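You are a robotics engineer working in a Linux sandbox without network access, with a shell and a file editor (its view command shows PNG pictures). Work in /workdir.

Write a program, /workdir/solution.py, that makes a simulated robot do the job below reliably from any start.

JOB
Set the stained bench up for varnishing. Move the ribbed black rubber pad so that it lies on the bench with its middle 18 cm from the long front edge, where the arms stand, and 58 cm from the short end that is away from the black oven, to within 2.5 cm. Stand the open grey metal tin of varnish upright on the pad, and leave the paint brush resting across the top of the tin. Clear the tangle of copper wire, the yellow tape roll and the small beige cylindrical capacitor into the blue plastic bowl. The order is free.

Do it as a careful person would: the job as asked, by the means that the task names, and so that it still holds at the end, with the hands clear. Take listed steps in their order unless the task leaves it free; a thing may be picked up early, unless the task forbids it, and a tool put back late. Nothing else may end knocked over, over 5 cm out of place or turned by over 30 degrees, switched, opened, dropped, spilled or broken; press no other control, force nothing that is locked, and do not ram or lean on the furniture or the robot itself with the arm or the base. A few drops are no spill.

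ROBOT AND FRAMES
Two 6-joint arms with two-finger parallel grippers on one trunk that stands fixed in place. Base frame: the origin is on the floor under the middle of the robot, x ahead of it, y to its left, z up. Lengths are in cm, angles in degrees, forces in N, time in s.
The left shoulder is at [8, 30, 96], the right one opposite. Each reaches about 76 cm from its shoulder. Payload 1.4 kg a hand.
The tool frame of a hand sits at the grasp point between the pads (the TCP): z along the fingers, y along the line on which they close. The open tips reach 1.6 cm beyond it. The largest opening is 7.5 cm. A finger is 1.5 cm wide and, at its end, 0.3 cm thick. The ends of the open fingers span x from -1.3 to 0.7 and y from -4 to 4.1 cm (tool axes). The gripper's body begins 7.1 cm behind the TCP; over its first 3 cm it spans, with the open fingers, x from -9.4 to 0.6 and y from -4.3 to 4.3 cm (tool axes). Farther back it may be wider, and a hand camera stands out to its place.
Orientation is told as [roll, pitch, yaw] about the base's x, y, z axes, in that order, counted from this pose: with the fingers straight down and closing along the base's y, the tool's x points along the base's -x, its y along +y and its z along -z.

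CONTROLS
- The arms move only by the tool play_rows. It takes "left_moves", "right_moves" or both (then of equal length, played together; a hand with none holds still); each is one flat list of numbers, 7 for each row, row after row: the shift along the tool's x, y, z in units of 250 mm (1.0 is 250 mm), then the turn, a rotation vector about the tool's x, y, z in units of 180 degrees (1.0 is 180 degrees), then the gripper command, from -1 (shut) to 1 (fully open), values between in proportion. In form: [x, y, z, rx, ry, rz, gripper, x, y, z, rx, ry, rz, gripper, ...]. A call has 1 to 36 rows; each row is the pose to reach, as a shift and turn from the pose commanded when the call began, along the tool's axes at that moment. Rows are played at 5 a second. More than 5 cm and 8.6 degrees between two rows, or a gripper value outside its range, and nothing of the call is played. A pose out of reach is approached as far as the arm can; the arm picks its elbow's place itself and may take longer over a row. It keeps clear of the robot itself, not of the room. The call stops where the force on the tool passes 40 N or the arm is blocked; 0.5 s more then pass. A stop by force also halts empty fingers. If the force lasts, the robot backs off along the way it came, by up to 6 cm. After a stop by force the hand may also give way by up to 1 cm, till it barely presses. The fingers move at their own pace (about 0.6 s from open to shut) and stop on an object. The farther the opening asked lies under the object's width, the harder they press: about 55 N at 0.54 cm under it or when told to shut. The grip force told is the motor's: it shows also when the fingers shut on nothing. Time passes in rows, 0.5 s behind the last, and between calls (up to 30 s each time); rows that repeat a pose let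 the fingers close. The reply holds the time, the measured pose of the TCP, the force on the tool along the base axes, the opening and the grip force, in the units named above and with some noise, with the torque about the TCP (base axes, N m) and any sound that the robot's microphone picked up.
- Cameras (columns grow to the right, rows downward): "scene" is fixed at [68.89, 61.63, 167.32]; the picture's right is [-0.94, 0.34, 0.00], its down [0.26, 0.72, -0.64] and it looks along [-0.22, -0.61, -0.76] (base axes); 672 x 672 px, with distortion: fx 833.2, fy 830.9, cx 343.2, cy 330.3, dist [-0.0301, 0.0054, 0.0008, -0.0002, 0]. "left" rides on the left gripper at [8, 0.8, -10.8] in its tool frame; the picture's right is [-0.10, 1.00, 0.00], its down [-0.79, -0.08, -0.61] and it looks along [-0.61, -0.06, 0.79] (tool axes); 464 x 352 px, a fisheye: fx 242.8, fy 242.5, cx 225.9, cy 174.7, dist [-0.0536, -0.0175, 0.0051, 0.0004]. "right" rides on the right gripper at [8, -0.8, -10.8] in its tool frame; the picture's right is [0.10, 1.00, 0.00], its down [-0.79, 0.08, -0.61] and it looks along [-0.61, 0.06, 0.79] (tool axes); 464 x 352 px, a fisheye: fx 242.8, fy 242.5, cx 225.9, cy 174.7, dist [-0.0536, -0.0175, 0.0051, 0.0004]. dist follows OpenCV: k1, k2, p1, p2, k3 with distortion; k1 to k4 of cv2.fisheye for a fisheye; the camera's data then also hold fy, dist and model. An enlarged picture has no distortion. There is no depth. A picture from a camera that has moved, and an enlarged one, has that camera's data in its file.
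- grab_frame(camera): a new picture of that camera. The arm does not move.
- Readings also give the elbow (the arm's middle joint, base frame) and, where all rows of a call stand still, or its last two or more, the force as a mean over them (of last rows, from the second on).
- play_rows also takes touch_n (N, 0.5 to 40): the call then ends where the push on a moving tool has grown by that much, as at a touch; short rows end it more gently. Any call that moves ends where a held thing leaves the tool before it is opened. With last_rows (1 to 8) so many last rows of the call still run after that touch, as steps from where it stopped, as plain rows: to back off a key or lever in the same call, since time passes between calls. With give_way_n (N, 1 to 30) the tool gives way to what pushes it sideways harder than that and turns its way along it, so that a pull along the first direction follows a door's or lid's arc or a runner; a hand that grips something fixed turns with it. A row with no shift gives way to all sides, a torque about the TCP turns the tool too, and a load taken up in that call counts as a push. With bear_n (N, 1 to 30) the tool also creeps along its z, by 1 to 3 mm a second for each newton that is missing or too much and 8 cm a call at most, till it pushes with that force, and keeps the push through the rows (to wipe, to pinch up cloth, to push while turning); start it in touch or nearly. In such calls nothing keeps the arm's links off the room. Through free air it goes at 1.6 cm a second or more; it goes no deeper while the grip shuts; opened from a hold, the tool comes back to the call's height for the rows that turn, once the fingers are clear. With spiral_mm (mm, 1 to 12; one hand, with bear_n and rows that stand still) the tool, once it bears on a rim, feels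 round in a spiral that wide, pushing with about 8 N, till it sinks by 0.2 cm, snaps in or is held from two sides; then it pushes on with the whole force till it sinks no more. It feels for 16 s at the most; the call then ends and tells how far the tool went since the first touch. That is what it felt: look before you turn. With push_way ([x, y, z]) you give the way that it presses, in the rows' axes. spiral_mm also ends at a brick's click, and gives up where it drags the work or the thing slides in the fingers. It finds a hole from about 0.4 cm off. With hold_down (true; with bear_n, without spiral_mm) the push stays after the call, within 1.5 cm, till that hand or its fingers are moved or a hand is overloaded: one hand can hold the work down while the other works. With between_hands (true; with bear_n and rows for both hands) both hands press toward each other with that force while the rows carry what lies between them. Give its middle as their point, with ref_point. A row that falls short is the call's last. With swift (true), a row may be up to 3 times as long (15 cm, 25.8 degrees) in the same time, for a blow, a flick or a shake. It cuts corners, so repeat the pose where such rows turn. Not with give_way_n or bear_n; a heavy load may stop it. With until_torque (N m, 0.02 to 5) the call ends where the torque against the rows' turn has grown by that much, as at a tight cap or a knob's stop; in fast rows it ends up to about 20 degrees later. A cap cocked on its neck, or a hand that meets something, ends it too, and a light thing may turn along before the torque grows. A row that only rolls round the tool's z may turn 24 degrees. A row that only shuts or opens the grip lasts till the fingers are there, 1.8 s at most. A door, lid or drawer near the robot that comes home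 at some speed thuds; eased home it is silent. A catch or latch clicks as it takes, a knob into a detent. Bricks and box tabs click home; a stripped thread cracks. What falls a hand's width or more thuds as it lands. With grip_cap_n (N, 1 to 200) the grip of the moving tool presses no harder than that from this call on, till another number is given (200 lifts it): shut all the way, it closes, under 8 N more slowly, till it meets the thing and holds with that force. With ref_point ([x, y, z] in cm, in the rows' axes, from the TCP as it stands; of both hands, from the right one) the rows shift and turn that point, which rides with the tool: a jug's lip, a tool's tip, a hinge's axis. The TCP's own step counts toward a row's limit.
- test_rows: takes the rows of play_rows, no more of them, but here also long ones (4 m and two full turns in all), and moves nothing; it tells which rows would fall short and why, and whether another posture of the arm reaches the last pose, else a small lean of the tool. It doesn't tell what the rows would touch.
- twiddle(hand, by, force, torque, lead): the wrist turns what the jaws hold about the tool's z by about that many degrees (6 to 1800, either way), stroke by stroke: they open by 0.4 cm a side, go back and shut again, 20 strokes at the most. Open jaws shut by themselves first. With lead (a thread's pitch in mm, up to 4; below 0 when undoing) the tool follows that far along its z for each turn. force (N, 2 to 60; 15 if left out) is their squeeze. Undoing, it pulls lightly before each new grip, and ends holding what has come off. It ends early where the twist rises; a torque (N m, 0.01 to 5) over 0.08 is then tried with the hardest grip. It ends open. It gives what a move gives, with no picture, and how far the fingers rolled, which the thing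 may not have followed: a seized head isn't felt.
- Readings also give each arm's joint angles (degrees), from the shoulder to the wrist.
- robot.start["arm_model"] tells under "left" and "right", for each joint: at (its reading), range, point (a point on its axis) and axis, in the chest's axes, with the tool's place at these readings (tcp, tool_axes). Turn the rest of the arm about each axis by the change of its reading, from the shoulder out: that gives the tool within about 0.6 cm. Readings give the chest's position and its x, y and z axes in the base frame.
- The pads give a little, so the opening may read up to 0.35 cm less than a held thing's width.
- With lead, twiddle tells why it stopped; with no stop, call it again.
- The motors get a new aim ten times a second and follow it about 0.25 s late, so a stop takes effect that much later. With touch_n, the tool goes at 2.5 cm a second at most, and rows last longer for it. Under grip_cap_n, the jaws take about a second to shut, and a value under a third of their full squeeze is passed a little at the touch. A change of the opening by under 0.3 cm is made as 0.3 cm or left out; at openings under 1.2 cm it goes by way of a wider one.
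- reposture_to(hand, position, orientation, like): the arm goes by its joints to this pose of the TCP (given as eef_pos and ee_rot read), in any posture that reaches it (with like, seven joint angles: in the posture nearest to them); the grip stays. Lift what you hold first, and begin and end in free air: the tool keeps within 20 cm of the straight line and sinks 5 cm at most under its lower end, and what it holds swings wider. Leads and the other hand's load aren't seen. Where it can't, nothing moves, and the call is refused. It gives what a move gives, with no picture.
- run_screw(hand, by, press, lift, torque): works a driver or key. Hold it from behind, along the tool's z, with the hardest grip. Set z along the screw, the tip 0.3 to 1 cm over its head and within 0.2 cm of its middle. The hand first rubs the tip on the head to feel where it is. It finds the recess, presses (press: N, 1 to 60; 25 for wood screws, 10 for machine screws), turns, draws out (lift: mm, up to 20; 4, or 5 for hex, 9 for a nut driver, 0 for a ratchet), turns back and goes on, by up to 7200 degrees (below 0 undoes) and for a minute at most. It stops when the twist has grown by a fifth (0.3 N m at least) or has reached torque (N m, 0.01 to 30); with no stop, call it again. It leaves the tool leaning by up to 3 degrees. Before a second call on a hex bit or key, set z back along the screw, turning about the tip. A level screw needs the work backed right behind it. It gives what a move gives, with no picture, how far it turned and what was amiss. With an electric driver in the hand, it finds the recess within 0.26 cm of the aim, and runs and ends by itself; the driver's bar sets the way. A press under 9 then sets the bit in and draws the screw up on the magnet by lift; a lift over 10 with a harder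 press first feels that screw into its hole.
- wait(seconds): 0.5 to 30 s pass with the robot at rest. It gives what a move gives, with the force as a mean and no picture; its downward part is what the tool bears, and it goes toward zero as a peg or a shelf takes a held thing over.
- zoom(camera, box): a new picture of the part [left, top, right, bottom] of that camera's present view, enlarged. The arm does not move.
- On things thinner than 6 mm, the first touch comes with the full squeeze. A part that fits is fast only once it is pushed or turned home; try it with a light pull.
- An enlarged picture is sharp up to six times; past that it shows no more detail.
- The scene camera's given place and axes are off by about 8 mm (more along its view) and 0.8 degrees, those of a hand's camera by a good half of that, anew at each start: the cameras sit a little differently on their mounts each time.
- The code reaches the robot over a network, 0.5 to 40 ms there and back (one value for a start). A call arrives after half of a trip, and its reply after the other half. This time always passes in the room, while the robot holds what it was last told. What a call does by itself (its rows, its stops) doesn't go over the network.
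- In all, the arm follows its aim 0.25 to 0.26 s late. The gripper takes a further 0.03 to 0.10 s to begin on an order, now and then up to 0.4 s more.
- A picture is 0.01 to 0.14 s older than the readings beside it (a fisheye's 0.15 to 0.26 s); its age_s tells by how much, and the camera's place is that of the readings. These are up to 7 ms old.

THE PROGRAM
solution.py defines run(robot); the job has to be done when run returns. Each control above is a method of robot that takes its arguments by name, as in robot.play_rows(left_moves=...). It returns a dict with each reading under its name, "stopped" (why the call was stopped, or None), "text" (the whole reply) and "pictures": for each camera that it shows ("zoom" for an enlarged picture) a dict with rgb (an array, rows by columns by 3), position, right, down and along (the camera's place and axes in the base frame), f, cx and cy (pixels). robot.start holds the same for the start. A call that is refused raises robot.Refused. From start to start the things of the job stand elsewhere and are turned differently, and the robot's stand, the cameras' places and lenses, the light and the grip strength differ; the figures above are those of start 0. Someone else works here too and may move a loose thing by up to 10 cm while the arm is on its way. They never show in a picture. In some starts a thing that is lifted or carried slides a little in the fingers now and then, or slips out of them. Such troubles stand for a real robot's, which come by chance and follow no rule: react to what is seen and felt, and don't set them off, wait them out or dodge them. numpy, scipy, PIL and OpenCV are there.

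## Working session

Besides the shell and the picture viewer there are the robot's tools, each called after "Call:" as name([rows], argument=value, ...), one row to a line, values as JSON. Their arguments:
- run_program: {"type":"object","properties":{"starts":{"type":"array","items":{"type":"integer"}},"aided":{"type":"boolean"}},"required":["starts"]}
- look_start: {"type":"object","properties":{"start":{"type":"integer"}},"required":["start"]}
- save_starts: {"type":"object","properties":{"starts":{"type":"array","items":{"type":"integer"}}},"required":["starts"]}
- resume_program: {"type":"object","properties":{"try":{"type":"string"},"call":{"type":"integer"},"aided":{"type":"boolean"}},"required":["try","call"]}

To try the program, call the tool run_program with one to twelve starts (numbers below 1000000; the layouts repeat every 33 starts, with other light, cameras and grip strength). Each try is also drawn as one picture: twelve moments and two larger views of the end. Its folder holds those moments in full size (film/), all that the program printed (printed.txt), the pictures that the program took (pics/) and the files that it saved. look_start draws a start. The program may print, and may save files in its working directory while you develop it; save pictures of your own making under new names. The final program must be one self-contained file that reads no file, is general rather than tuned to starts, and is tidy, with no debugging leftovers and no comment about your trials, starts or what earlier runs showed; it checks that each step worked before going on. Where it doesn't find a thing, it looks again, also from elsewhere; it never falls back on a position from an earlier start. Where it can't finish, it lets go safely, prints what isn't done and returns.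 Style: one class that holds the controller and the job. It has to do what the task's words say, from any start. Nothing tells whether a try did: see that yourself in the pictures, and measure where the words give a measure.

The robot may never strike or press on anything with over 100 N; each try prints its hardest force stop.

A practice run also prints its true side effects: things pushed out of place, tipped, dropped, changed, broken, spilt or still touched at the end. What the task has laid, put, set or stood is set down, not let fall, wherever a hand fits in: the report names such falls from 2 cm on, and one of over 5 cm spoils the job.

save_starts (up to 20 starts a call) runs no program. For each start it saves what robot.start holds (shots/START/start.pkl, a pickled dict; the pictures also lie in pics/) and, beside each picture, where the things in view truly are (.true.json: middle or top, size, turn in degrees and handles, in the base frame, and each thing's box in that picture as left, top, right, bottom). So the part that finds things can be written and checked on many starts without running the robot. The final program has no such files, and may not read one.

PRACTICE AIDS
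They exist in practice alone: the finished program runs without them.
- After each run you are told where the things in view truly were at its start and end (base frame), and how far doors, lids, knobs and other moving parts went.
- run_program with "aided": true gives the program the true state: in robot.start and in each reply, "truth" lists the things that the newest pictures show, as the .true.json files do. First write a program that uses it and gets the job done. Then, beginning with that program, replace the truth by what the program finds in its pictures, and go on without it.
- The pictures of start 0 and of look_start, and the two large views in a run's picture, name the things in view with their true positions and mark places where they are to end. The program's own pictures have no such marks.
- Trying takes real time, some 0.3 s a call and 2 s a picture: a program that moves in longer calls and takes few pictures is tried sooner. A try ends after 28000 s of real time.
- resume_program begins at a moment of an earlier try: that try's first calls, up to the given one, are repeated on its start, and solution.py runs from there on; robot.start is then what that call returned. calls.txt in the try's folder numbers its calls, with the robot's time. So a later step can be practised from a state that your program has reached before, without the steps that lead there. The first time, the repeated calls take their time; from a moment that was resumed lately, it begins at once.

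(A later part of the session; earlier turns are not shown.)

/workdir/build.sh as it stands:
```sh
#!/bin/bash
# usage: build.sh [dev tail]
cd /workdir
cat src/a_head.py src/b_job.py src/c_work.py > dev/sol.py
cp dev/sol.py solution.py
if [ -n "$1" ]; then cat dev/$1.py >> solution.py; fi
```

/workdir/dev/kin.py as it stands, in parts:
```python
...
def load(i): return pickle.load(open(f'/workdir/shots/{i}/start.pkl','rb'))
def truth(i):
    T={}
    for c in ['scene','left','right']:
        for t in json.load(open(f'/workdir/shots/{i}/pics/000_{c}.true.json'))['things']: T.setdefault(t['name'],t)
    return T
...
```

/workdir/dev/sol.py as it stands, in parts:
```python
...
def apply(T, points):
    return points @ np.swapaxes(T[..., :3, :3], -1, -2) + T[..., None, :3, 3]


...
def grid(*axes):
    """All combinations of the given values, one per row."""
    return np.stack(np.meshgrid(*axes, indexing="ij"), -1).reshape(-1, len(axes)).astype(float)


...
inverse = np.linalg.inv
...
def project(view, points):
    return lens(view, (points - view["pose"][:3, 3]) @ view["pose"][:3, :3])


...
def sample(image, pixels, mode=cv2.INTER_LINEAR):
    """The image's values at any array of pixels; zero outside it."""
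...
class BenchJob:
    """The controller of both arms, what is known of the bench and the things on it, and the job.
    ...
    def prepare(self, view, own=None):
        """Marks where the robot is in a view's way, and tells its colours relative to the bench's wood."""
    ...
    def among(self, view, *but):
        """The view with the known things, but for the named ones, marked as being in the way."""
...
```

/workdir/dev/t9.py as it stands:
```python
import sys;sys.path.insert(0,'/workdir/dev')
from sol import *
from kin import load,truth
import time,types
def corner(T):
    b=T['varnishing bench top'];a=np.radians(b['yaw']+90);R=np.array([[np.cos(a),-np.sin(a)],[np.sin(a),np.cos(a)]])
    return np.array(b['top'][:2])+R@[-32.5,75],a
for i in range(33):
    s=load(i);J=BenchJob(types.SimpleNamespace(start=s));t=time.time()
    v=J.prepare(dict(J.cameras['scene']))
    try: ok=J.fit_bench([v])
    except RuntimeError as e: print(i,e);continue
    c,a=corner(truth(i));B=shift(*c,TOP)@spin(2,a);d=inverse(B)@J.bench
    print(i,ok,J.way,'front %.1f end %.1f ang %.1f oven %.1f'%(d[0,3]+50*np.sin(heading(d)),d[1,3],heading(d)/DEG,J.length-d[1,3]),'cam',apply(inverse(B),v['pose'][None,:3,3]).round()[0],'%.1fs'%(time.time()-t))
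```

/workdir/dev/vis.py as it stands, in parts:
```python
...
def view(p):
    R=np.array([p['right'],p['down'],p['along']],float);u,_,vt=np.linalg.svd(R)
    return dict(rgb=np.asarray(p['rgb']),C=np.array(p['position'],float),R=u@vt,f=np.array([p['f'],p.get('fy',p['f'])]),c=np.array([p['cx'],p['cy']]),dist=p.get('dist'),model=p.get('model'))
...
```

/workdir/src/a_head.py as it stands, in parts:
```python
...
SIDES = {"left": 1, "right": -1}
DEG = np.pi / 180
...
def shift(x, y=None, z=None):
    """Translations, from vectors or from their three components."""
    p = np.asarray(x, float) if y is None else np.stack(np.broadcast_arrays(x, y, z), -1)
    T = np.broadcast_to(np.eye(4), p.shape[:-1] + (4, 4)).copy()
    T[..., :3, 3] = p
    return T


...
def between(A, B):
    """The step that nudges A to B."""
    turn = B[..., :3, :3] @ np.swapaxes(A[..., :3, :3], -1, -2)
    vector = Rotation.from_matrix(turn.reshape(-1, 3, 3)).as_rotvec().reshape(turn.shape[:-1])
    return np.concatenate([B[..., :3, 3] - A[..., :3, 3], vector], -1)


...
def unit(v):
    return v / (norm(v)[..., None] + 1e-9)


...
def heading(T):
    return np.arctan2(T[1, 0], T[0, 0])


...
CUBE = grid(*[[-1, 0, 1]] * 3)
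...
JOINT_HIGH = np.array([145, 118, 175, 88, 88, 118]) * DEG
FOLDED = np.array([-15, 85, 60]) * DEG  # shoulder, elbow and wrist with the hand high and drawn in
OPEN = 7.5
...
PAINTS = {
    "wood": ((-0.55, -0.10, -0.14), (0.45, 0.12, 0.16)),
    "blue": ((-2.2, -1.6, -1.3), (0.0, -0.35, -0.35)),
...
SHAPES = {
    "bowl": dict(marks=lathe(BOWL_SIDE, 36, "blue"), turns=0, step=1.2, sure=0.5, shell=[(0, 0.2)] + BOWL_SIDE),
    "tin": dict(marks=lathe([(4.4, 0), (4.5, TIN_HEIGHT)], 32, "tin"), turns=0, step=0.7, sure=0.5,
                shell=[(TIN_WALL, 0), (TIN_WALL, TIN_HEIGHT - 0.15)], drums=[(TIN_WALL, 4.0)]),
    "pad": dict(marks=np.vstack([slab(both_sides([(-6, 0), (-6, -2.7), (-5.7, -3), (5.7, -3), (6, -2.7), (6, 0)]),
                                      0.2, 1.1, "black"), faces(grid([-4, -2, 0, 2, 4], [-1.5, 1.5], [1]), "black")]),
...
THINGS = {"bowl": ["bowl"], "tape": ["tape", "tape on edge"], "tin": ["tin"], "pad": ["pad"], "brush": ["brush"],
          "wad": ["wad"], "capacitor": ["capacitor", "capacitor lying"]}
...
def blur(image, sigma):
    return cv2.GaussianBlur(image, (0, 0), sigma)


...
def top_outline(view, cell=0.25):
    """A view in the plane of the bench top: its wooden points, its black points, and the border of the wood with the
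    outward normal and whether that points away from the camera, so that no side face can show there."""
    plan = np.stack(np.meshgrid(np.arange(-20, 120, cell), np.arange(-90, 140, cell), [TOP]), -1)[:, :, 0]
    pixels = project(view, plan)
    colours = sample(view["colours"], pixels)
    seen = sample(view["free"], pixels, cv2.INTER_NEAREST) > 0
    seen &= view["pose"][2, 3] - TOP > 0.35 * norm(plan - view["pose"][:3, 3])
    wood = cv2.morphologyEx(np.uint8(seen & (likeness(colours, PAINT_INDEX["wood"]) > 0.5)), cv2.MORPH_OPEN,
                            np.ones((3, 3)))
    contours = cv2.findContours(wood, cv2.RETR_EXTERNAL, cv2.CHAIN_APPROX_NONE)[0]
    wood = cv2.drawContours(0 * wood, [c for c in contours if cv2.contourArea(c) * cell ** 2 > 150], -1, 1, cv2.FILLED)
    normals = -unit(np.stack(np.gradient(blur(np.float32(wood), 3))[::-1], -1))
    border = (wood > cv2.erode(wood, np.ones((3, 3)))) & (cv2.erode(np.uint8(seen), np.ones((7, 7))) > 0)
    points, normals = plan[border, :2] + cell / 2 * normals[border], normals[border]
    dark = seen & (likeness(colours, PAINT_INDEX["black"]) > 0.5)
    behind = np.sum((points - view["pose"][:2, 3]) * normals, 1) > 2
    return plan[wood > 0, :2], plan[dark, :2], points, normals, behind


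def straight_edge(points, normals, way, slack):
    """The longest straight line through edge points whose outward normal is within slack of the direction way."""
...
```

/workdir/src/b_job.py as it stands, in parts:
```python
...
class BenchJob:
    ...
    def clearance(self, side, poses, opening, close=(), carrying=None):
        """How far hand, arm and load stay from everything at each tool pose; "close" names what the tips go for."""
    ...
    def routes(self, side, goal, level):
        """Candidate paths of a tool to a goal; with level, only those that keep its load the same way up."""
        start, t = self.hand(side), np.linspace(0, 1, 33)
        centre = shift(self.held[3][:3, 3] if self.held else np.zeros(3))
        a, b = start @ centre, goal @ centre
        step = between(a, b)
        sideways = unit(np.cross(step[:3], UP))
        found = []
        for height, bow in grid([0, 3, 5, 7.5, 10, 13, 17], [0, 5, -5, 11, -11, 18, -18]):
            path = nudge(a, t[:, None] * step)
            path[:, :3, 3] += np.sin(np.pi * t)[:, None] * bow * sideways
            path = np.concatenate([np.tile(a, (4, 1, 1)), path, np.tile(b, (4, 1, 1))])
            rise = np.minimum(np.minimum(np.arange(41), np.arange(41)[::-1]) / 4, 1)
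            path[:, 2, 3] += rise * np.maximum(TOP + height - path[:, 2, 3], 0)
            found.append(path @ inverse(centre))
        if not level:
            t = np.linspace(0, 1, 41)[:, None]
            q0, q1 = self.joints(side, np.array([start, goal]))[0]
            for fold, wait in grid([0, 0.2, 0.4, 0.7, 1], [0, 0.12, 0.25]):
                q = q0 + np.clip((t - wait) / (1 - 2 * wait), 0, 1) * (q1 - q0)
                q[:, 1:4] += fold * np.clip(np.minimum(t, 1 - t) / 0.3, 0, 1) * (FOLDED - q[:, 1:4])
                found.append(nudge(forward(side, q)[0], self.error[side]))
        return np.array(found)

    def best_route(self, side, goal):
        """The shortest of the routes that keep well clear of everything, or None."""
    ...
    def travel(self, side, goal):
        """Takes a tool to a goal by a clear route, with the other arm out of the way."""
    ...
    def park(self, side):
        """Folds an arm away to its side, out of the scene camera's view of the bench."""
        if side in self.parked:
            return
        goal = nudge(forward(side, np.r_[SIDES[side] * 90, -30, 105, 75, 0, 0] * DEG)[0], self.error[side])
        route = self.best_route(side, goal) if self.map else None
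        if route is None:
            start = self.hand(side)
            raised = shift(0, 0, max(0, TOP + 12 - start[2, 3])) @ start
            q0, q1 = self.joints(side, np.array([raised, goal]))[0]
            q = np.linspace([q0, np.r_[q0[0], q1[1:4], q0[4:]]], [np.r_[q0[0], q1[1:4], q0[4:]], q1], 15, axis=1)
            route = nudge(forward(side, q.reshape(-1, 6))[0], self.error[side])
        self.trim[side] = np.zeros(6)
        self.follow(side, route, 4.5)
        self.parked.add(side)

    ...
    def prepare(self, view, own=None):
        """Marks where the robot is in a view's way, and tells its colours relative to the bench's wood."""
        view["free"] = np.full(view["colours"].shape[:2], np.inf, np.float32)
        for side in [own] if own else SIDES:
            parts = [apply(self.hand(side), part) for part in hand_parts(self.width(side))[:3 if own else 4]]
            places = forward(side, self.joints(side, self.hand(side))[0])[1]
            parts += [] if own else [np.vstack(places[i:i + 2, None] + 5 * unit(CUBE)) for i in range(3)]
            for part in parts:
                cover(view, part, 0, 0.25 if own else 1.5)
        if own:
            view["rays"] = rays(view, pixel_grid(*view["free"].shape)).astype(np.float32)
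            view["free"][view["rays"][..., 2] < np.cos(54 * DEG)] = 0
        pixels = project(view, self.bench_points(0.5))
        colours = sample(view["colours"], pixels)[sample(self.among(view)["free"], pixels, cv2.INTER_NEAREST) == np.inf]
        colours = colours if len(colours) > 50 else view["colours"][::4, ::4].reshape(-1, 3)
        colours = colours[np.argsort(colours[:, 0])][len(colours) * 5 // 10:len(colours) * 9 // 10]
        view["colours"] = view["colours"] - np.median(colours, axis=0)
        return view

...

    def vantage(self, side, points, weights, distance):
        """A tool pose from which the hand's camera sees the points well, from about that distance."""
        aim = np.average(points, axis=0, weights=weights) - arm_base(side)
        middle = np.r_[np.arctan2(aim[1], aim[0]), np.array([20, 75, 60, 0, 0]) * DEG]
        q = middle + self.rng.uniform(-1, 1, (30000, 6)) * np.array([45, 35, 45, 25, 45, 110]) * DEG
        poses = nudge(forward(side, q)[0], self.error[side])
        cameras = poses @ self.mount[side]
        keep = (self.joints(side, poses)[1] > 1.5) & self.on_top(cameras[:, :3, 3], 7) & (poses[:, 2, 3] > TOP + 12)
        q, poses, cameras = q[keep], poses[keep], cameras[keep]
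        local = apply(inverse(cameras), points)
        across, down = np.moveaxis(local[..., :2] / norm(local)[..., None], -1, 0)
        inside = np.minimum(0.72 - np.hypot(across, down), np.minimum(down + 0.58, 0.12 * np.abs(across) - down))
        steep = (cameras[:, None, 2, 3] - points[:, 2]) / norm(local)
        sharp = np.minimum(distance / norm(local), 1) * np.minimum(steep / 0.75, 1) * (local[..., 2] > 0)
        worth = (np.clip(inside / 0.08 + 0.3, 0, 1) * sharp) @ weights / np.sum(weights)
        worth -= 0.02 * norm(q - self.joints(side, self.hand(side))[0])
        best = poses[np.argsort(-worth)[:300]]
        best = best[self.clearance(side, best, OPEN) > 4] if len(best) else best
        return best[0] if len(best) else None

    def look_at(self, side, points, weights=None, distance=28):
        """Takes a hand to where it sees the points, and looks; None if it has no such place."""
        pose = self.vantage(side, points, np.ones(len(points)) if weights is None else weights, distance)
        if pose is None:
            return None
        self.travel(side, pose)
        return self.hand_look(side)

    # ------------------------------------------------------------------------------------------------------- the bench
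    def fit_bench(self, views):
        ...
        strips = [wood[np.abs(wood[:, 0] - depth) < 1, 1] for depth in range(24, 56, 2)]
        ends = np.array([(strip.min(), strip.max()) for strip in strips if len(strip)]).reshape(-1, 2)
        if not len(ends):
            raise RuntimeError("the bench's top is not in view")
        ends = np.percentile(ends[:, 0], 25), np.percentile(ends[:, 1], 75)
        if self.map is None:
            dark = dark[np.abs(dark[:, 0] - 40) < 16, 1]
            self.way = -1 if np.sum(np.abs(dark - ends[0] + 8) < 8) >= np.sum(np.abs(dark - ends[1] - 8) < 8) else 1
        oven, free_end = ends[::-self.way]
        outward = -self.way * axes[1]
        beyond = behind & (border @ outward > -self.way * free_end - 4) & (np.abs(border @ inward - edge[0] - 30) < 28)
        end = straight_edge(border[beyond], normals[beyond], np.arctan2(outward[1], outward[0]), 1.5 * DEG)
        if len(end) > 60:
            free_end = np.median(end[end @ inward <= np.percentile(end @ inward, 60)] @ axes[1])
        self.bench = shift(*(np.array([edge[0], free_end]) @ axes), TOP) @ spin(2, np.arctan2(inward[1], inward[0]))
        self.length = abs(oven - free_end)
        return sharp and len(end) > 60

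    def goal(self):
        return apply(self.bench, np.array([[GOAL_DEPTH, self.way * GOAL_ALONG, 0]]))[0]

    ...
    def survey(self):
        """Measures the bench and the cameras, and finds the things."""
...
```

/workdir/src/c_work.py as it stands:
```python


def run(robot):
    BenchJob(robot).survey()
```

View /workdir/dev/a.png

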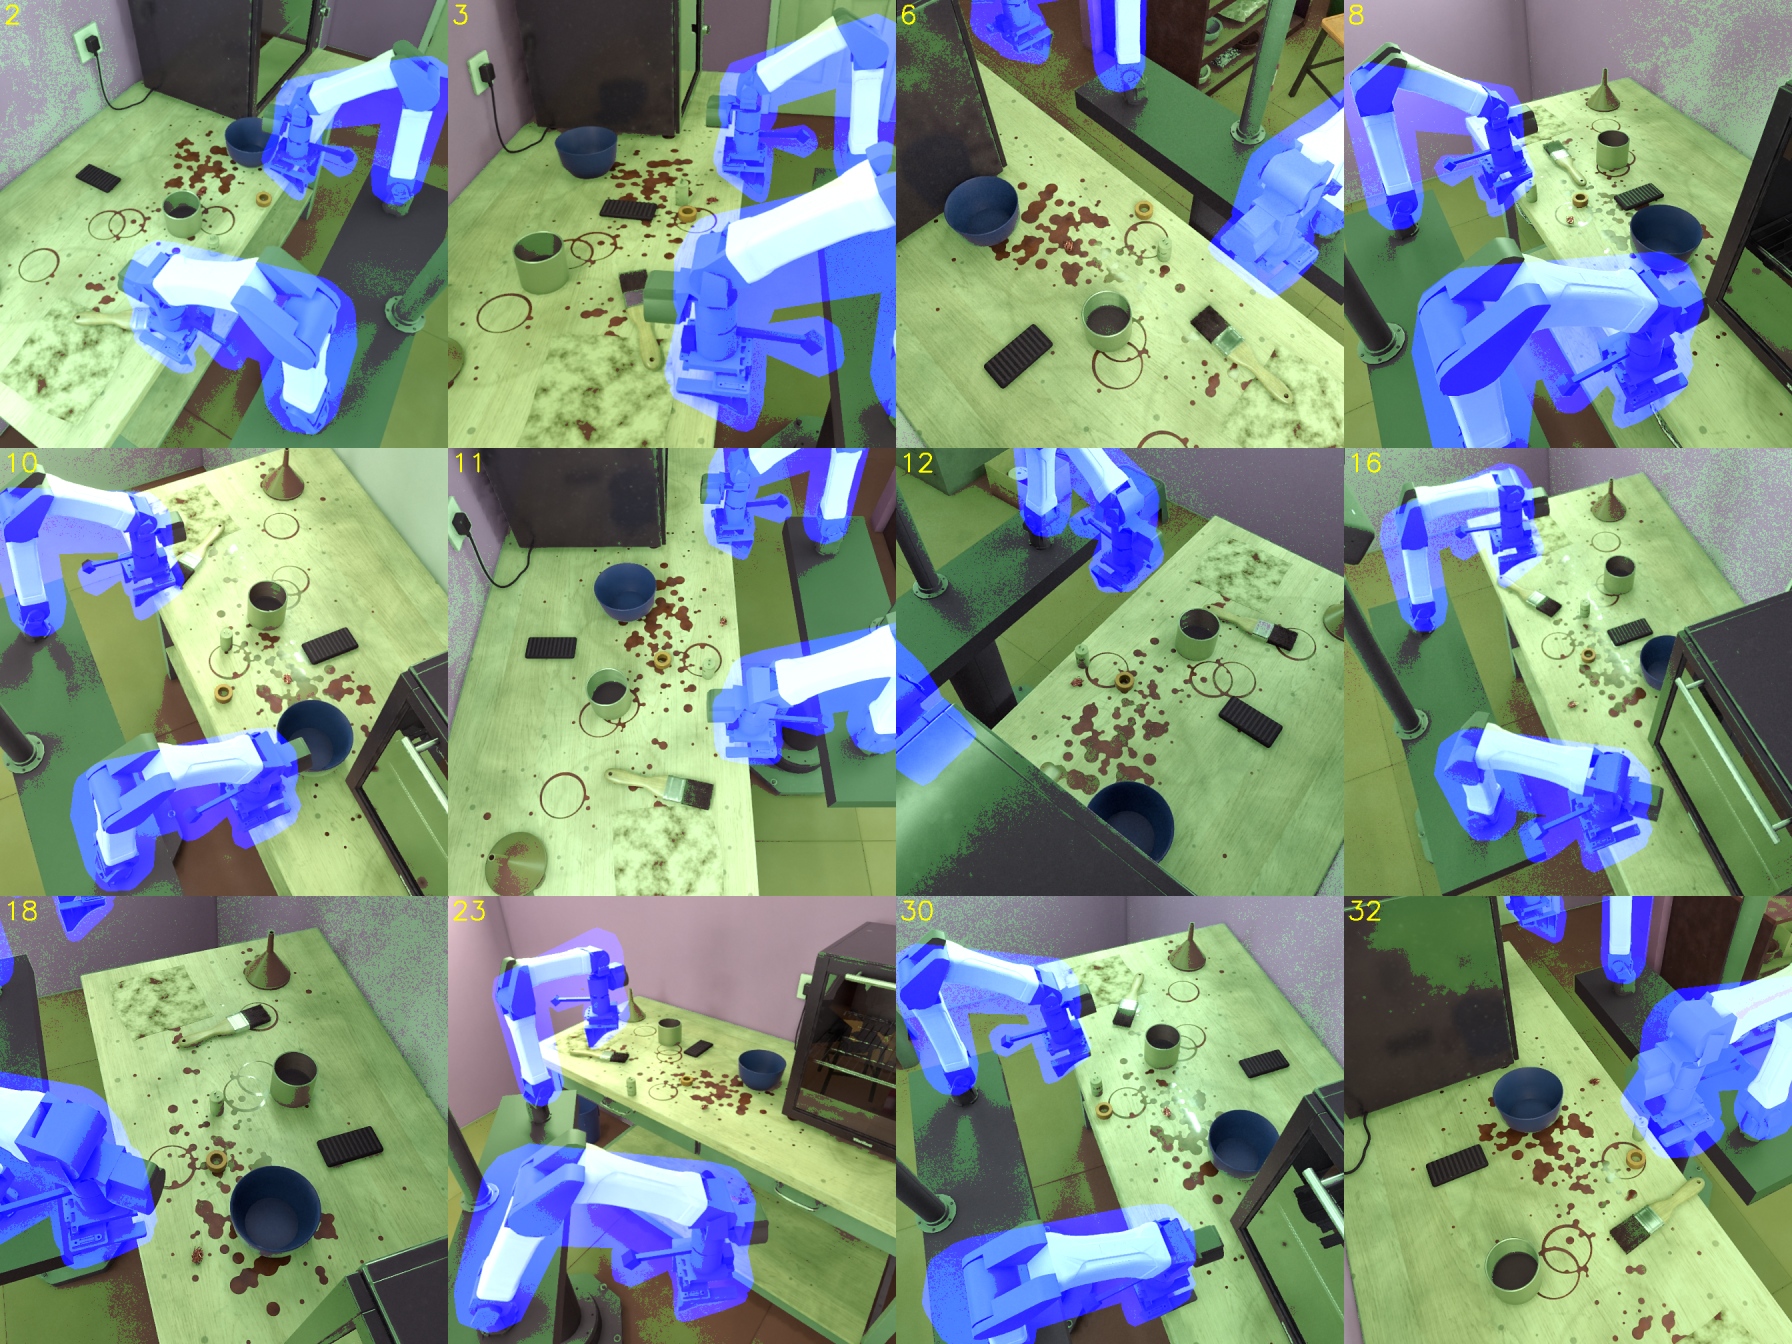

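```bash
cd /workdir; cat > dev/tr.py <<'E'
import numpy as np
NAMES={'copper wire wad':'wad','yellow tape roll':'tape','spent capacitor':'capacitor','rubber pad':'pad','varnish tin':'tin','paint brush':'brush','blue fan canopy':'bowl','canopy blue':'bowl'}
def mk(x,y,z,a):
    T=np.eye(4);T[:3,3]=x,y,z;T[:2,:2]=[[np.cos(a),-np.sin(a)],[np.sin(a),np.cos(a)]];return T
def poses(things):
    out={}
    for t in things:
        if t['name']=='varnishing bench top':
            a=np.radians(t['yaw']+90);R=np.array([[np.cos(a),-np.sin(a)],[np.sin(a),np.cos(a)]])
            out['bench']=mk(*(np.array(t['top'][:2])+R@[-32.5,75]),90,a)
        n=NAMES.get(t['name'])
        if n:
            c=t.get('centre',t.get('top'));z=t['foot_top_z'][0] if 'foot_top_z' in t else 90
            out[n]=mk(c[0],c[1],z,np.radians(t.get('yaw',0)))
    return out
E
cat > dev/t11.py <<'E'
import sys;sys.path.insert(0,'/workdir/dev')
from sol import *
from kin import load,truth
import tr,types,collections
A=collections.defaultdict(list)
for i in range(40):
    s=load(i);J=BenchJob(types.SimpleNamespace(start=s));P=tr.poses(truth(i).values())
    J.bench=P.pop('bench');J.length=92;J.things={n:(n,p) for n,p in P.items()}
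    v=J.prepare(dict(J.cameras['scene']));w=J.among(v)
    def take(k,pts,vv=w):
        px=project(v,pts);ok=sample(vv['free'],px,cv2.INTER_NEAREST)==np.inf
        if ok.sum()>20: A[k].append(np.percentile(sample(v['colours'],px)[ok],[5,50,95],axis=0))
    B=lambda d,l:apply(J.bench,grid(d,l,[0])*[1,-1,1])
    take('woodfront',B(np.arange(2,5,.5),np.arange(2,90,.5)))
    take('woodback',B(np.arange(48,60,.5),np.arange(25,85,.5)))
    take('woodend',B(np.arange(2,35,.5),np.arange(1.5,3.5,.5)))
    take('rag',B(np.arange(12,24,.5),np.arange(9,22,.5)))
    if apply(inverse(J.bench),v['pose'][None,:3,3])[0,0]>3: take('outfront',B(np.arange(-6,-2,.5),np.arange(2,90,.5)))
    else: take('outfront2',B(np.arange(-10,-4,.5),np.arange(2,90,.5)))
    take('outend',B(np.arange(2,50,.5),np.arange(-8,-3,.5)))
    take('oven',B(np.arange(26,55,.5),np.arange(99,110,.5)))
    take('wall',B(np.arange(70,80,.5),np.arange(20,80,.5)))
np.set_printoptions(precision=2,suppress=True,linewidth=200)
for k,a in A.items():
    a=np.array(a);print(k,len(a))
    for j,n in enumerate(('L','rg','gb')): print('   ',n,'p5',np.percentile(a[:,0,j],[0,10,50]),'med',np.percentile(a[:,1,j],[0,10,50,90,100]),'p95',np.percentile(a[:,2,j],[50,90,100]))
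E
python3 dev/t11.py
```

```text
woodfront 40
    L p5 [-0.57 -0.3  -0.1 ] med [-0.04  0.02  0.07  0.12  0.15] p95 [0.16 0.2  0.24]
    rg p5 [-0.09 -0.05 -0.02] med [-0.02 -0.01 -0.    0.    0.01] p95 [0.02 0.03 0.21]
    gb p5 [-0.15 -0.04 -0.02] med [-0.02 -0.01  0.    0.01  0.01] p95 [0.02 0.05 0.1 ]
woodback 39
    L p5 [-1.88 -1.06 -0.33] med [-0.95 -0.28 -0.21 -0.17 -0.15] p95 [-0.13 -0.09  0.04]
    rg p5 [-0.08 -0.04 -0.01] med [-0.    0.02  0.03  0.03  0.04] p95 [0.05 0.05 0.06]
    gb p5 [-0.21 -0.17 -0.02] med [-0.06 -0.01  0.    0.01  0.02] p95 [0.02 0.03 0.05]
rag 35
    L p5 [-1.11 -0.66 -0.41] med [-0.16 -0.06  0.    0.04  0.05] p95 [0.14 0.19 0.2 ]
    rg p5 [-0.06 -0.04 -0.03] med [-0.01 -0.01 -0.    0.01  0.01] p95 [0.1  0.11 0.14]
    gb p5 [-0.12 -0.03 -0.01] med [-0.    0.    0.01  0.03  0.04] p95 [0.07 0.09 0.1 ]
outfront 27
    L p5 [-1.59 -1.53 -0.9 ] med [-1.26 -0.81 -0.72 -0.58 -0.55] p95 [-0.5  -0.42 -0.4 ]
    rg p5 [-0.1  -0.09 -0.07] med [-0.02  0.04  0.13  0.14  0.14] p95 [0.16 0.16 0.17]
    gb p5 [-0.2  -0.19 -0.16] med [-0.16 -0.12  0.08  0.09  0.1 ] p95 [0.12 0.13 0.14]
oven 40
    L p5 [-2.41 -1.56 -1.36] med [-1.45 -1.31 -1.18 -0.84 -0.6 ] p95 [-1.04 -0.51 -0.01]
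    rg p5 [-0.43 -0.17 -0.09] med [-0.07 -0.03 -0.01  0.02  0.14] p95 [0.02 0.05 0.22]
    gb p5 [-0.48 -0.33 -0.23] med [-0.2  -0.13 -0.08  0.04  0.1 ] p95 [-0.05  0.06  0.23]
woodend 15
    L p5 [-1.29 -1.03 -0.08] med [-0.89 -0.27  0.13  0.21  0.22] p95 [0.21 0.27 0.33]
    rg p5 [-0.13 -0.07 -0.03] med [-0.06 -0.03 -0.01  0.02  0.04] p95 [0.01 0.05 0.07]
    gb p5 [-0.23 -0.19 -0.05] med [-0.21 -0.12 -0.02 -0.    0.01] p95 [0.   0.03 0.05]
outend 12
    L p5 [-1.11 -1.03 -0.68] med [-0.59 -0.53 -0.4  -0.32 -0.23] p95 [-0.24  0.07  0.19]
    rg p5 [-0.07 -0.05 -0.01] med [0.   0.01 0.02 0.04 0.1 ] p95 [0.05 0.13 0.2 ]
    gb p5 [-0.24 -0.24 -0.23] med [-0.22 -0.22 -0.21 -0.18  0.04] p95 [-0.16  0.07  0.15]
wall 22
    L p5 [-1.75 -1.02 -0.19] med [-0.9  -0.19 -0.14 -0.06 -0.03] p95 [-0.1  -0.03  0.02]
    rg p5 [-0.08 -0.04 -0.02] med [-0.03 -0.02 -0.01  0.    0.01] p95 [0.   0.02 0.02]
    gb p5 [-0.24 -0.23 -0.21] med [-0.23 -0.23 -0.21 -0.18 -0.17] p95 [-0.19 -0.14 -0.1 ]
outfront2 13
    L p5 [-1.09 -1.05 -0.92] med [-0.83 -0.76 -0.61 -0.5  -0.39] p95 [-0.52 -0.18 -0.12]
    rg p5 [-0.09 -0.08 -0.04] med [-0.05  0.02  0.12  0.14  0.15] p95 [0.16 0.18 0.19]
    gb p5 [-0.22 -0.2  -0.13] med [-0.14 -0.11  0.06  0.1   0.11] p95 [0.11 0.13 0.13]
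```

```bash
cd /workdir; python3 - <<'E'
s=open('/workdir/src/a_head.py').read()
s=s.replace('"wood": ((-0.55, -0.10, -0.14), (0.45, 0.12, 0.16)),','"wood": ((-0.27, -0.03, -0.04), (0.4, 0.035, 0.03)),')
s=s.replace('''    colours = sample(view["colours"], pixels)
    seen''','''    colours = blur(sample(view["colours"], pixels), 0.8)
    seen''')
open('/workdir/src/a_head.py','w').write(s)
s=open('/workdir/src/b_job.py').read()
s=s.replace('''[np.vstack(places[i:i + 2, None] + 5 * unit(CUBE)) for i in range(3)]''','''[np.vstack(places[i:i + 2, None] + r * unit(CUBE)) for i, r in enumerate((5, 5, 8))]''')
open('/workdir/src/b_job.py','w').write(s)
E
./build.sh; python3 dev/t9.py
```

```text
0 False -1 front -0.5 end -23.2 ang -0.1 oven 94.0 cam [34.  2. 77.] 0.2s
1 False -1 front 0.6 end 3.3 ang 0.1 oven 95.7 cam [ 41.  52. 134.] 0.2s
2 False -1 front -8.8 end -2.4 ang -0.3 oven 96.2 cam [-24.  -9.  78.] 0.3s
3 False -1 front 34.1 end -17.5 ang 32.3 oven 83.0 cam [-1. 27. 63.] 0.3s
4 False -1 front -1.2 end -28.0 ang 0.0 oven 94.0 cam [38. -1. 73.] 0.2s
5 False -1 front 0.9 end -19.4 ang 0.2 oven 97.1 cam [44.  9. 66.] 0.2s
6 False -1 front -1.4 end -21.2 ang -0.1 oven 92.8 cam [ 52. -20.  93.] 0.1s
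7 False -1 front -0.2 end -18.4 ang -0.1 oven 93.5 cam [10.  6. 88.] 0.2s
8 False -1 front 32.4 end -45.4 ang -15.7 oven 58.7 cam [ -25. -124.   67.] 0.2s
9 False -1 front 1.1 end -13.4 ang 0.5 oven 94.2 cam [19. 23. 62.] 0.1s
10 False -1 front -3.2 end 3.6 ang 0.5 oven 83.3 cam [ -19. -120.  113.] 0.2s
11 False -1 front -0.6 end -8.5 ang -0.3 oven 95.3 cam [15. -7. 87.] 0.1s
12 True -1 front -0.1 end -1.7 ang 0.4 oven 85.0 cam [  48. -102.   87.] 0.1s
13 False -1 front -0.2 end -24.3 ang 0.1 oven 94.4 cam [39.  6. 75.] 0.2s
14 False -1 front 0.8 end -7.0 ang -0.1 oven 95.0 cam [24. 18. 73.] 0.3s
15 False -1 front -2.8 end -2.5 ang -1.0 oven 88.7 cam [ -12. -105.   91.] 0.2s
16 False -1 front -0.8 end 2.9 ang 0.3 oven 109.2 cam [ -19. -136.  118.] 0.1s
17 False -1 front -2.0 end -14.0 ang -0.7 oven 94.5 cam [33.  4. 80.] 0.1s
18 True -1 front -0.5 end 1.1 ang 0.8 oven 88.2 cam [   8. -100.   82.] 0.1s
19 False -1 front 0.7 end -10.4 ang 0.4 oven 93.9 cam [22. -0. 87.] 0.1s
20 False -1 front -0.8 end -20.5 ang -0.5 oven 94.5 cam [26. -1. 82.] 0.1s
21 False -1 front 0.2 end -7.6 ang -0.2 oven 89.9 cam [43. 46. 81.] 0.1s
22 False -1 front 0.4 end -23.0 ang 0.2 oven 95.1 cam [24.  0. 78.] 0.1s
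23 False -1 front -4.7 end -15.7 ang 0.6 oven 90.5 cam [ -65. -118.   68.] 0.1s
24 False -1 front -0.4 end -26.8 ang 0.4 oven 97.0 cam [33. -2. 81.] 0.1s
25 False -1 front 0.5 end -10.0 ang -1.1 oven 94.2 cam [ -7. -12.  87.] 0.1s
26 False -1 front -7.4 end -0.4 ang -0.0 oven 97.5 cam [-22.   8.  75.] 0.1s
27 False -1 front -0.0 end -26.9 ang -0.3 oven 91.1 cam [42.  2. 69.] 0.1s
28 False -1 front 0.8 end -16.8 ang -0.0 oven 92.6 cam [30. -4. 84.] 0.1s
29 False -1 front 1.1 end -29.9 ang 0.5 oven 92.6 cam [32.  4. 63.] 0.1s
30 False -1 front 1.2 end -0.1 ang -1.7 oven 77.3 cam [ -10. -115.   86.] 0.1s
31 False -1 front -2.2 end -29.3 ang -0.9 oven 96.3 cam [37.  4. 66.] 0.1s
32 False -1 front 0.0 end -31.9 ang 0.3 oven 96.8 cam [ 40. -20.  79.] 0.1s
```

```bash
cd /workdir; python3 - <<'E'
s=open('/workdir/src/b_job.py').read()
a=s.index("        oven, free_end = ends[::-self.way]")
b=s.index("        self.bench = shift(*(np.array([edge[0]")
s=s[:a]+'''        oven, free_end = ends[::-self.way]
        outward, depth = -self.way * axes[1], border @ inward - edge[0]
        way = np.arctan2(outward[1], outward[0])
        usable = behind & (depth > 2) & (depth < 58) & (border @ outward > -self.way * free_end - 4)
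        end = straight_edge(border[usable], normals[usable], way, 1.5 * DEG)
        if len(end) > 60:
            free_end = np.median(end[end @ inward <= np.percentile(end @ inward, 60)] @ axes[1])
        usable = behind & (depth > 20) & (depth < 58) & (border @ outward < -self.way * oven + 25)
        side = straight_edge(border[usable], normals[usable], way + np.pi, 1.5 * DEG)
        if len(side) > 60:
            oven = np.median(side @ axes[1])
'''+s[b:]
open('/workdir/src/b_job.py','w').write(s)
E
cat > dev/rec.py <<'E'


import sys, pickle, time, traceback
sys.path.insert(0, '/workdir/dev')
import tr
np.set_printoptions(precision=2, suppress=True, linewidth=200)


class Rec:
    def __init__(s, robot):
        s.robot, s.start, s.Refused, s.log = robot, robot.start, robot.Refused, [('start', {}, robot.start)]
        s.truth = tr.poses(robot.start.get('truth', []))

    def __getattr__(s, n):
        def call(**k):
            r = getattr(s.robot, n)(**k)
            s.log.append((n, k, r))
            s.truth.update(tr.poses(r.get('truth', [])))
            return r
        return call


def run(robot):
    R = Rec(robot)
    real = sys.stdout
    sys.stdout = open('out.txt', 'w', buffering=1)
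    t = time.process_time()
    try:
        import dbg
        J = dbg.wrap(globals())(R)
        J.main()
    except Exception:
        traceback.print_exc(file=sys.stdout)
        print(traceback.format_exc()[-600:], file=real)
    finally:
        pickle.dump(R.log, open('log.pkl', 'wb'))
        print('cpu %.0f calls %d' % (time.process_time() - t, len(R.log)))
        sys.stdout = real
E
cat > dev/dbg.py <<'E'
import numpy as np,time
def wrap(G):
    globals().update(G)
    class Dbg(G['BenchJob']):
        def main(s):
            s.survey();s.report()
        def n(s): return '#%d'%(len(s.robot.log)-1)
        def report(s):
            T=s.robot.truth
            if 'bench' in T:
                g=apply(T['bench'],np.array([[18,-58,0.]]))[0];print('goal err',s.goal()-g,'length %.1f'%s.length)
            for n in THINGS:
                if n not in s.things: print('  ',n,'MISSING');continue
                sh,P=s.things[n]
                if n in T: print('  ',sh,(P-T[n])[:3,3],'%.0f'%((heading(P)-heading(T[n]))/DEG%360) if SHAPES[sh]['turns'] else '')
        def fit_bench(s,views):
            r=super().fit_bench(views);T=s.robot.truth
            if 'bench' in T:
                d=inverse(T['bench'])@s.bench;print(s.n(),'bench',r,s.way,'front %.1f end %.1f ang %.1f oven %.1f'%(d[0,3]+50*np.sin(heading(d)),d[1,3],heading(d)/DEG,s.length-d[1,3]))
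            return r
        def hand_look(s,side):
            v=super().hand_look(side);e=s.error[side]
            print(s.n(),'look',side,'cam',v['pose'][:3,3].round(),v.get('fit'),'links' in v,'err',e[:3],e[3:]/DEG);return v
        def fit_mount(s,v):
            r=super().fit_mount(v);d=between(inverse(s.mount[v['side']]),inverse(r[1]));print('   mount',v['side'],'%.2f'%r[0],d[:3],d[3:]/DEG);return r
        def search(s,name,views,*a,**k):
            t=time.process_time();r=super().search(name,views,*a,**k)
            print(s.n(),'search',name,'%.2f'%r[0],r[1],None if r[2] is None else r[2][:3,3],'%.1fs'%(time.process_time()-t));return r
    return Dbg
E
./build.sh rec
```

```text
(no output)
```

Call:
run_program(starts=[0], aided=true)

```text
start 0: the program ran to its end; ended at 37 s after 26 calls; force stops 0; side effects: none; picture: runs/006_start0/film.png
truly, at the start (base frame, cm): copper wire wad middle [58.5, -9.6, 90.5], turned 38.0 degrees; canopy blue top [49.1, -25.1, 90.4], turned 18.0 degrees; yellow tape roll middle [60.9, -4.0, 90.9], turned -175.0 degrees; spent capacitor middle [39.6, 11.0, 92.7], turned 137.0 degrees; rubber pad middle [60.4, 2.6, 90.7], turned 180.0 degrees; varnishing bench top top [67.3, -15.0, 90.0], turned -90.0 degrees; varnish tin middle [63.2, 15.8, 93.7], turned 151.0 degrees; paint brush middle [46.8, 26.0, 90.8], turned 78.0 degrees; blue fan canopy middle [49.1, -25.1, 94.0], turned 18.0 degrees; cotton rag middle [51.7, 45.2, 90.1], its own corners [[63.0, 36.3, 90.1], [60.8, 55.9, 90.1], [41.1, 53.8, 90.1], [43.3, 34.2, 90.1]], 100% lying open; left varnishing bench drawer middle [54.6, 17.9, 77.8], slid to 0.0 (shut 0.0, open 41.5); right varnishing bench drawer middle [54.6, -47.9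, 77.8], slid to 0.0 (shut 0.0, open 41.5); drying oven door middle [53.8, -57.1, 114.4], turned to -0.0 degrees (shut 0.0, open 88.0)
truly, at the end (base frame, cm): copper wire wad middle [58.5, -9.6, 90.5], turned 38.0 degrees; canopy blue top [49.1, -25.1, 90.4], turned 18.0 degrees; yellow tape roll middle [60.9, -4.0, 90.9], turned -175.0 degrees; spent capacitor middle [39.6, 11.0, 92.7], turned 137.0 degrees; rubber pad middle [60.4, 2.6, 90.7], turned 180.0 degrees; varnishing bench top top [67.3, -15.0, 90.0], turned -90.0 degrees; varnish tin middle [63.2, 15.8, 93.7], turned 151.0 degrees; paint brush middle [46.8, 26.0, 90.8], turned 78.0 degrees
truly, parts that move: left varnishing bench drawer slides from 0 (shut) to 415 (open) mm: 0 at the start, 0 to 0 on the way, 0 at the end; right varnishing bench drawer slides from 0 (shut) to 415 (open) mm: 0 at the start, 0 to 0 on the way, 0 at the end; drying oven door turns from 0 (shut) to 88 (open) degrees: -0 at the start, -0 to -0 on the way, -0 at the end
 6, in main
    s.survey();s.report()
    ~~~~~~~~^^
  File "solution.py", line 1009, in survey
    look(far, [0, 10, 20, 30], [45, 55, 65, 75, 85])
    ~~~~^^^^^^^^^^^^^^^^^^^^^^^^^^^^^^^^^^^^^^^^^^^^
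  File "solution.py", line 999, in look
    view = self.look_at(side, apply(self.bench, grid(depths, lengths, [0]) * [1, self.way, 1]), distance=34)
  File "solution.py", line 912, in look_at
    self.travel(side, pose)
    ~~~~~~~~~~~^^^^^^^^^^^^
  File "solution.py", line 749, in travel
    raise RuntimeError(f"no clear route for the {side} arm")
RuntimeError: no clear route for the right arm
```

```bash
cd /workdir; head -30 runs/006_start0/out.txt; cat runs/006_start0/calls.txt | tr '\n' ';'
```

```text
#3 bench False -1 front -0.5 end -23.2 ang -0.2 oven 93.5
#13 search bowl -0.01 bowl [ 48.32 -24.55  90.  ] 0.4s
#13 search tin 0.21 tin [62.7  16.42 90.  ] 0.4s
#13 search pad 0.05 pad [59.85  2.93 90.  ] 0.6s
#13 search brush 0.22 brush [46.12 25.96 90.  ] 1.5s
#16 look left cam [ 48.  13. 122.] (np.int64(128), 129) True err [ 0.11  0.88 -0.42] [ 0.29  2.4  -0.43]
#16 bench False -1 front -0.6 end -18.8 ang -0.2 oven 93.7
#19 look left cam [ 45.  30. 123.] (np.int64(85), 90) True err [-0.07  0.37 -0.56] [-1.1   2.23 -0.72]
#19 bench True -1 front -0.5 end 0.3 ang -0.2 oven 93.7
#22 look left cam [ 42.  46. 127.] (np.int64(56), 57) True err [ 0.13  0.17 -0.38] [-1.93  1.39 -0.65]
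#22 bench True -1 front -0.5 end 0.5 ang -0.2 oven 93.7
#25 look left cam [ 48.  26. 122.] (np.int64(87), 89) True err [ 0.02  0.62 -0.32] [-0.51  2.3  -0.39]
#25 bench True -1 front -0.4 end 0.5 ang -0.2 oven 93.8
Traceback (most recent call last):
  File "solution.py", line 1105, in run
    J.main()
    ~~~~~~^^
  File "/workdir/dev/dbg.py", line 6, in main
    s.survey();s.report()
    ~~~~~~~~^^
  File "solution.py", line 1009, in survey
    look(far, [0, 10, 20, 30], [45, 55, 65, 75, 85])
    ~~~~^^^^^^^^^^^^^^^^^^^^^^^^^^^^^^^^^^^^^^^^^^^^
  File "solution.py", line 999, in look
    view = self.look_at(side, apply(self.bench, grid(depths, lengths, [0]) * [1, self.way, 1]), distance=34)
  File "solution.py", line 912, in look_at
    self.travel(side, pose)
    ~~~~~~~~~~~^^^^^^^^^^^^
  File "solution.py", line 749, in travel
    raise RuntimeError(f"no clear route for the {side} arm")
1 5.4 s play_rows;2 10.5 s play_rows;3 10.5 s grab_frame;4 10.8 s zoom;5 10.8 s zoom;6 10.8 s zoom;7 10.8 s zoom;8 10.9 s zoom;9 10.9 s zoom;10 10.9 s zoom;11 11.0 s zoom;12 11.0 s zoom;13 11.0 s grab_frame;14 19.6 s play_rows;15 20.6 s wait;16 20.6 s grab_frame;17 23.6 s play_rows;18 24.6 s wait;19 24.6 s grab_frame;20 27.4 s play_rows;21 28.4 s wait;22 28.4 s grab_frame;23 31.6 s play_rows;24 32.6 s wait;25 32.6 s grab_frame;26 37.4 s play_rows;
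```

View /workdir/runs/006_start0/film.png

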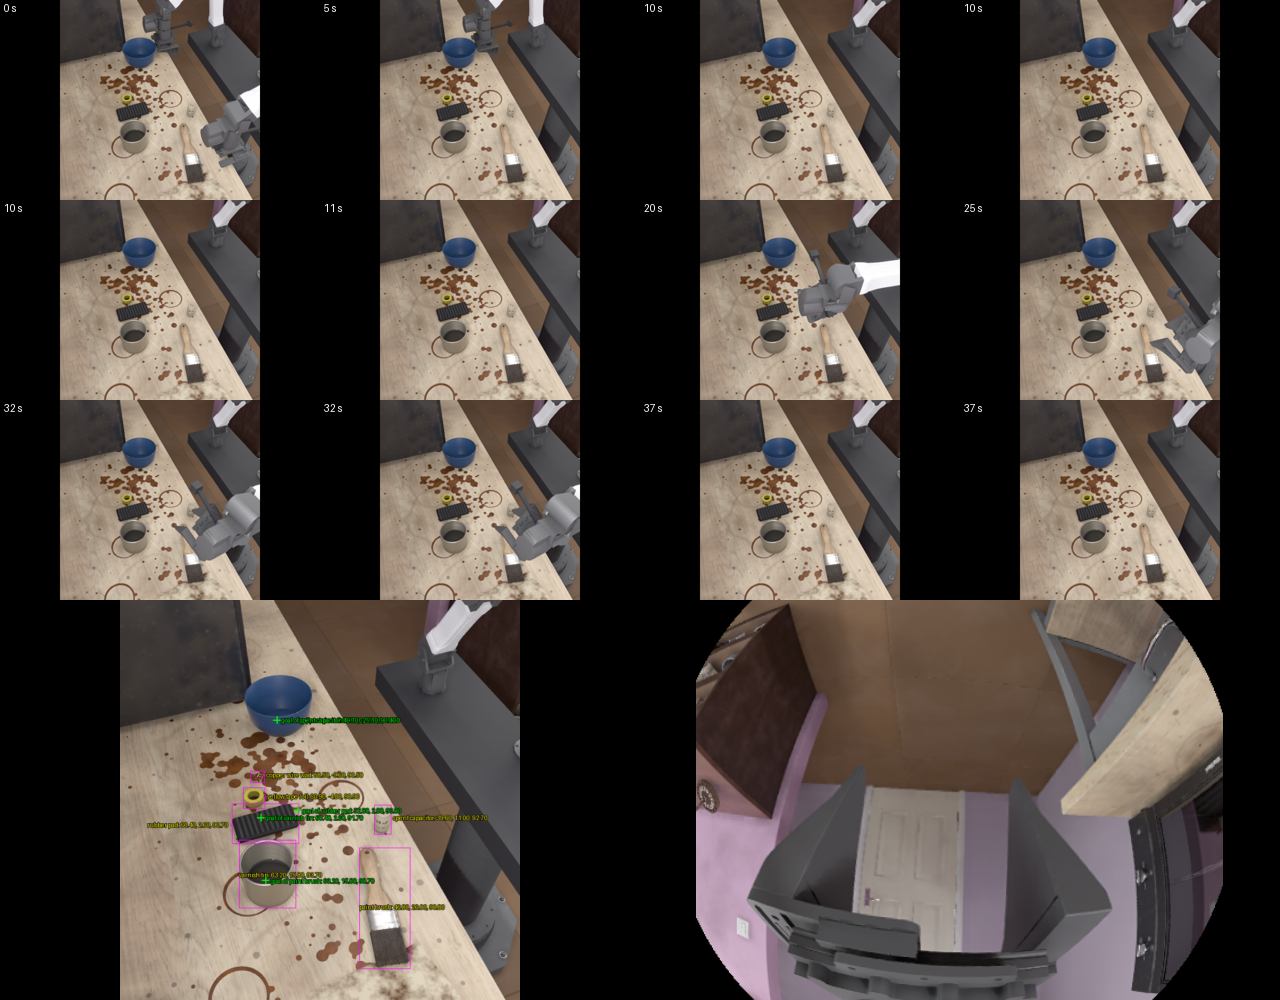

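```bash
cd /workdir; python3 - <<'E'
s=open('/workdir/src/a_head.py').read()
s=s.replace('FOLDED = np.array([-15, 85, 60]) * DEG','FOLDED = np.array([-30, 105, 75]) * DEG')
open('/workdir/src/a_head.py','w').write(s)
s=open('/workdir/src/b_job.py').read()
s=s.replace('np.r_[SIDES[side] * 90, -30, 105, 75, 0, 0] * DEG','np.r_[SIDES[side] * 90 * DEG, FOLDED, 0, 0]')
s=s.replace('''    def vantage(self, side, points, weights, distance):
        """A tool pose from which the hand's camera sees the points well, from about that distance."""''','''    def vantages(self, side, points, weights, distance):
        """Tool poses from which the hand's camera sees the points well from about that distance, the best first."""''')
s=s.replace('''        best = best[self.clearance(side, best, OPEN) > 4] if len(best) else best
        return best[0] if len(best) else None
''','''        return best[self.clearance(side, best, OPEN) > 4] if len(best) else best
''')
s=s.replace('''        pose = self.vantage(side, points, np.ones(len(points)) if weights is None else weights, distance)
        if pose is None:
            return None
        self.travel(side, pose)
        return self.hand_look(side)
''','''        for pose in self.vantages(side, points, np.ones(len(points)) if weights is None else weights, distance)[:8]:
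            if self.best_route(side, pose) is not None:
                self.travel(side, pose)
                return self.hand_look(side)
        return None
''')
s=s.replace("for fold, wait in grid([0, 0.2, 0.4, 0.7, 1], [0, 0.12, 0.25]):","for fold, wait in grid([0, 0.15, 0.3, 0.5, 0.75, 1], [0, 0.15, 0.3]):")
open('/workdir/src/b_job.py','w').write(s)
E
./build.sh rec
```

```text
(no output)
```

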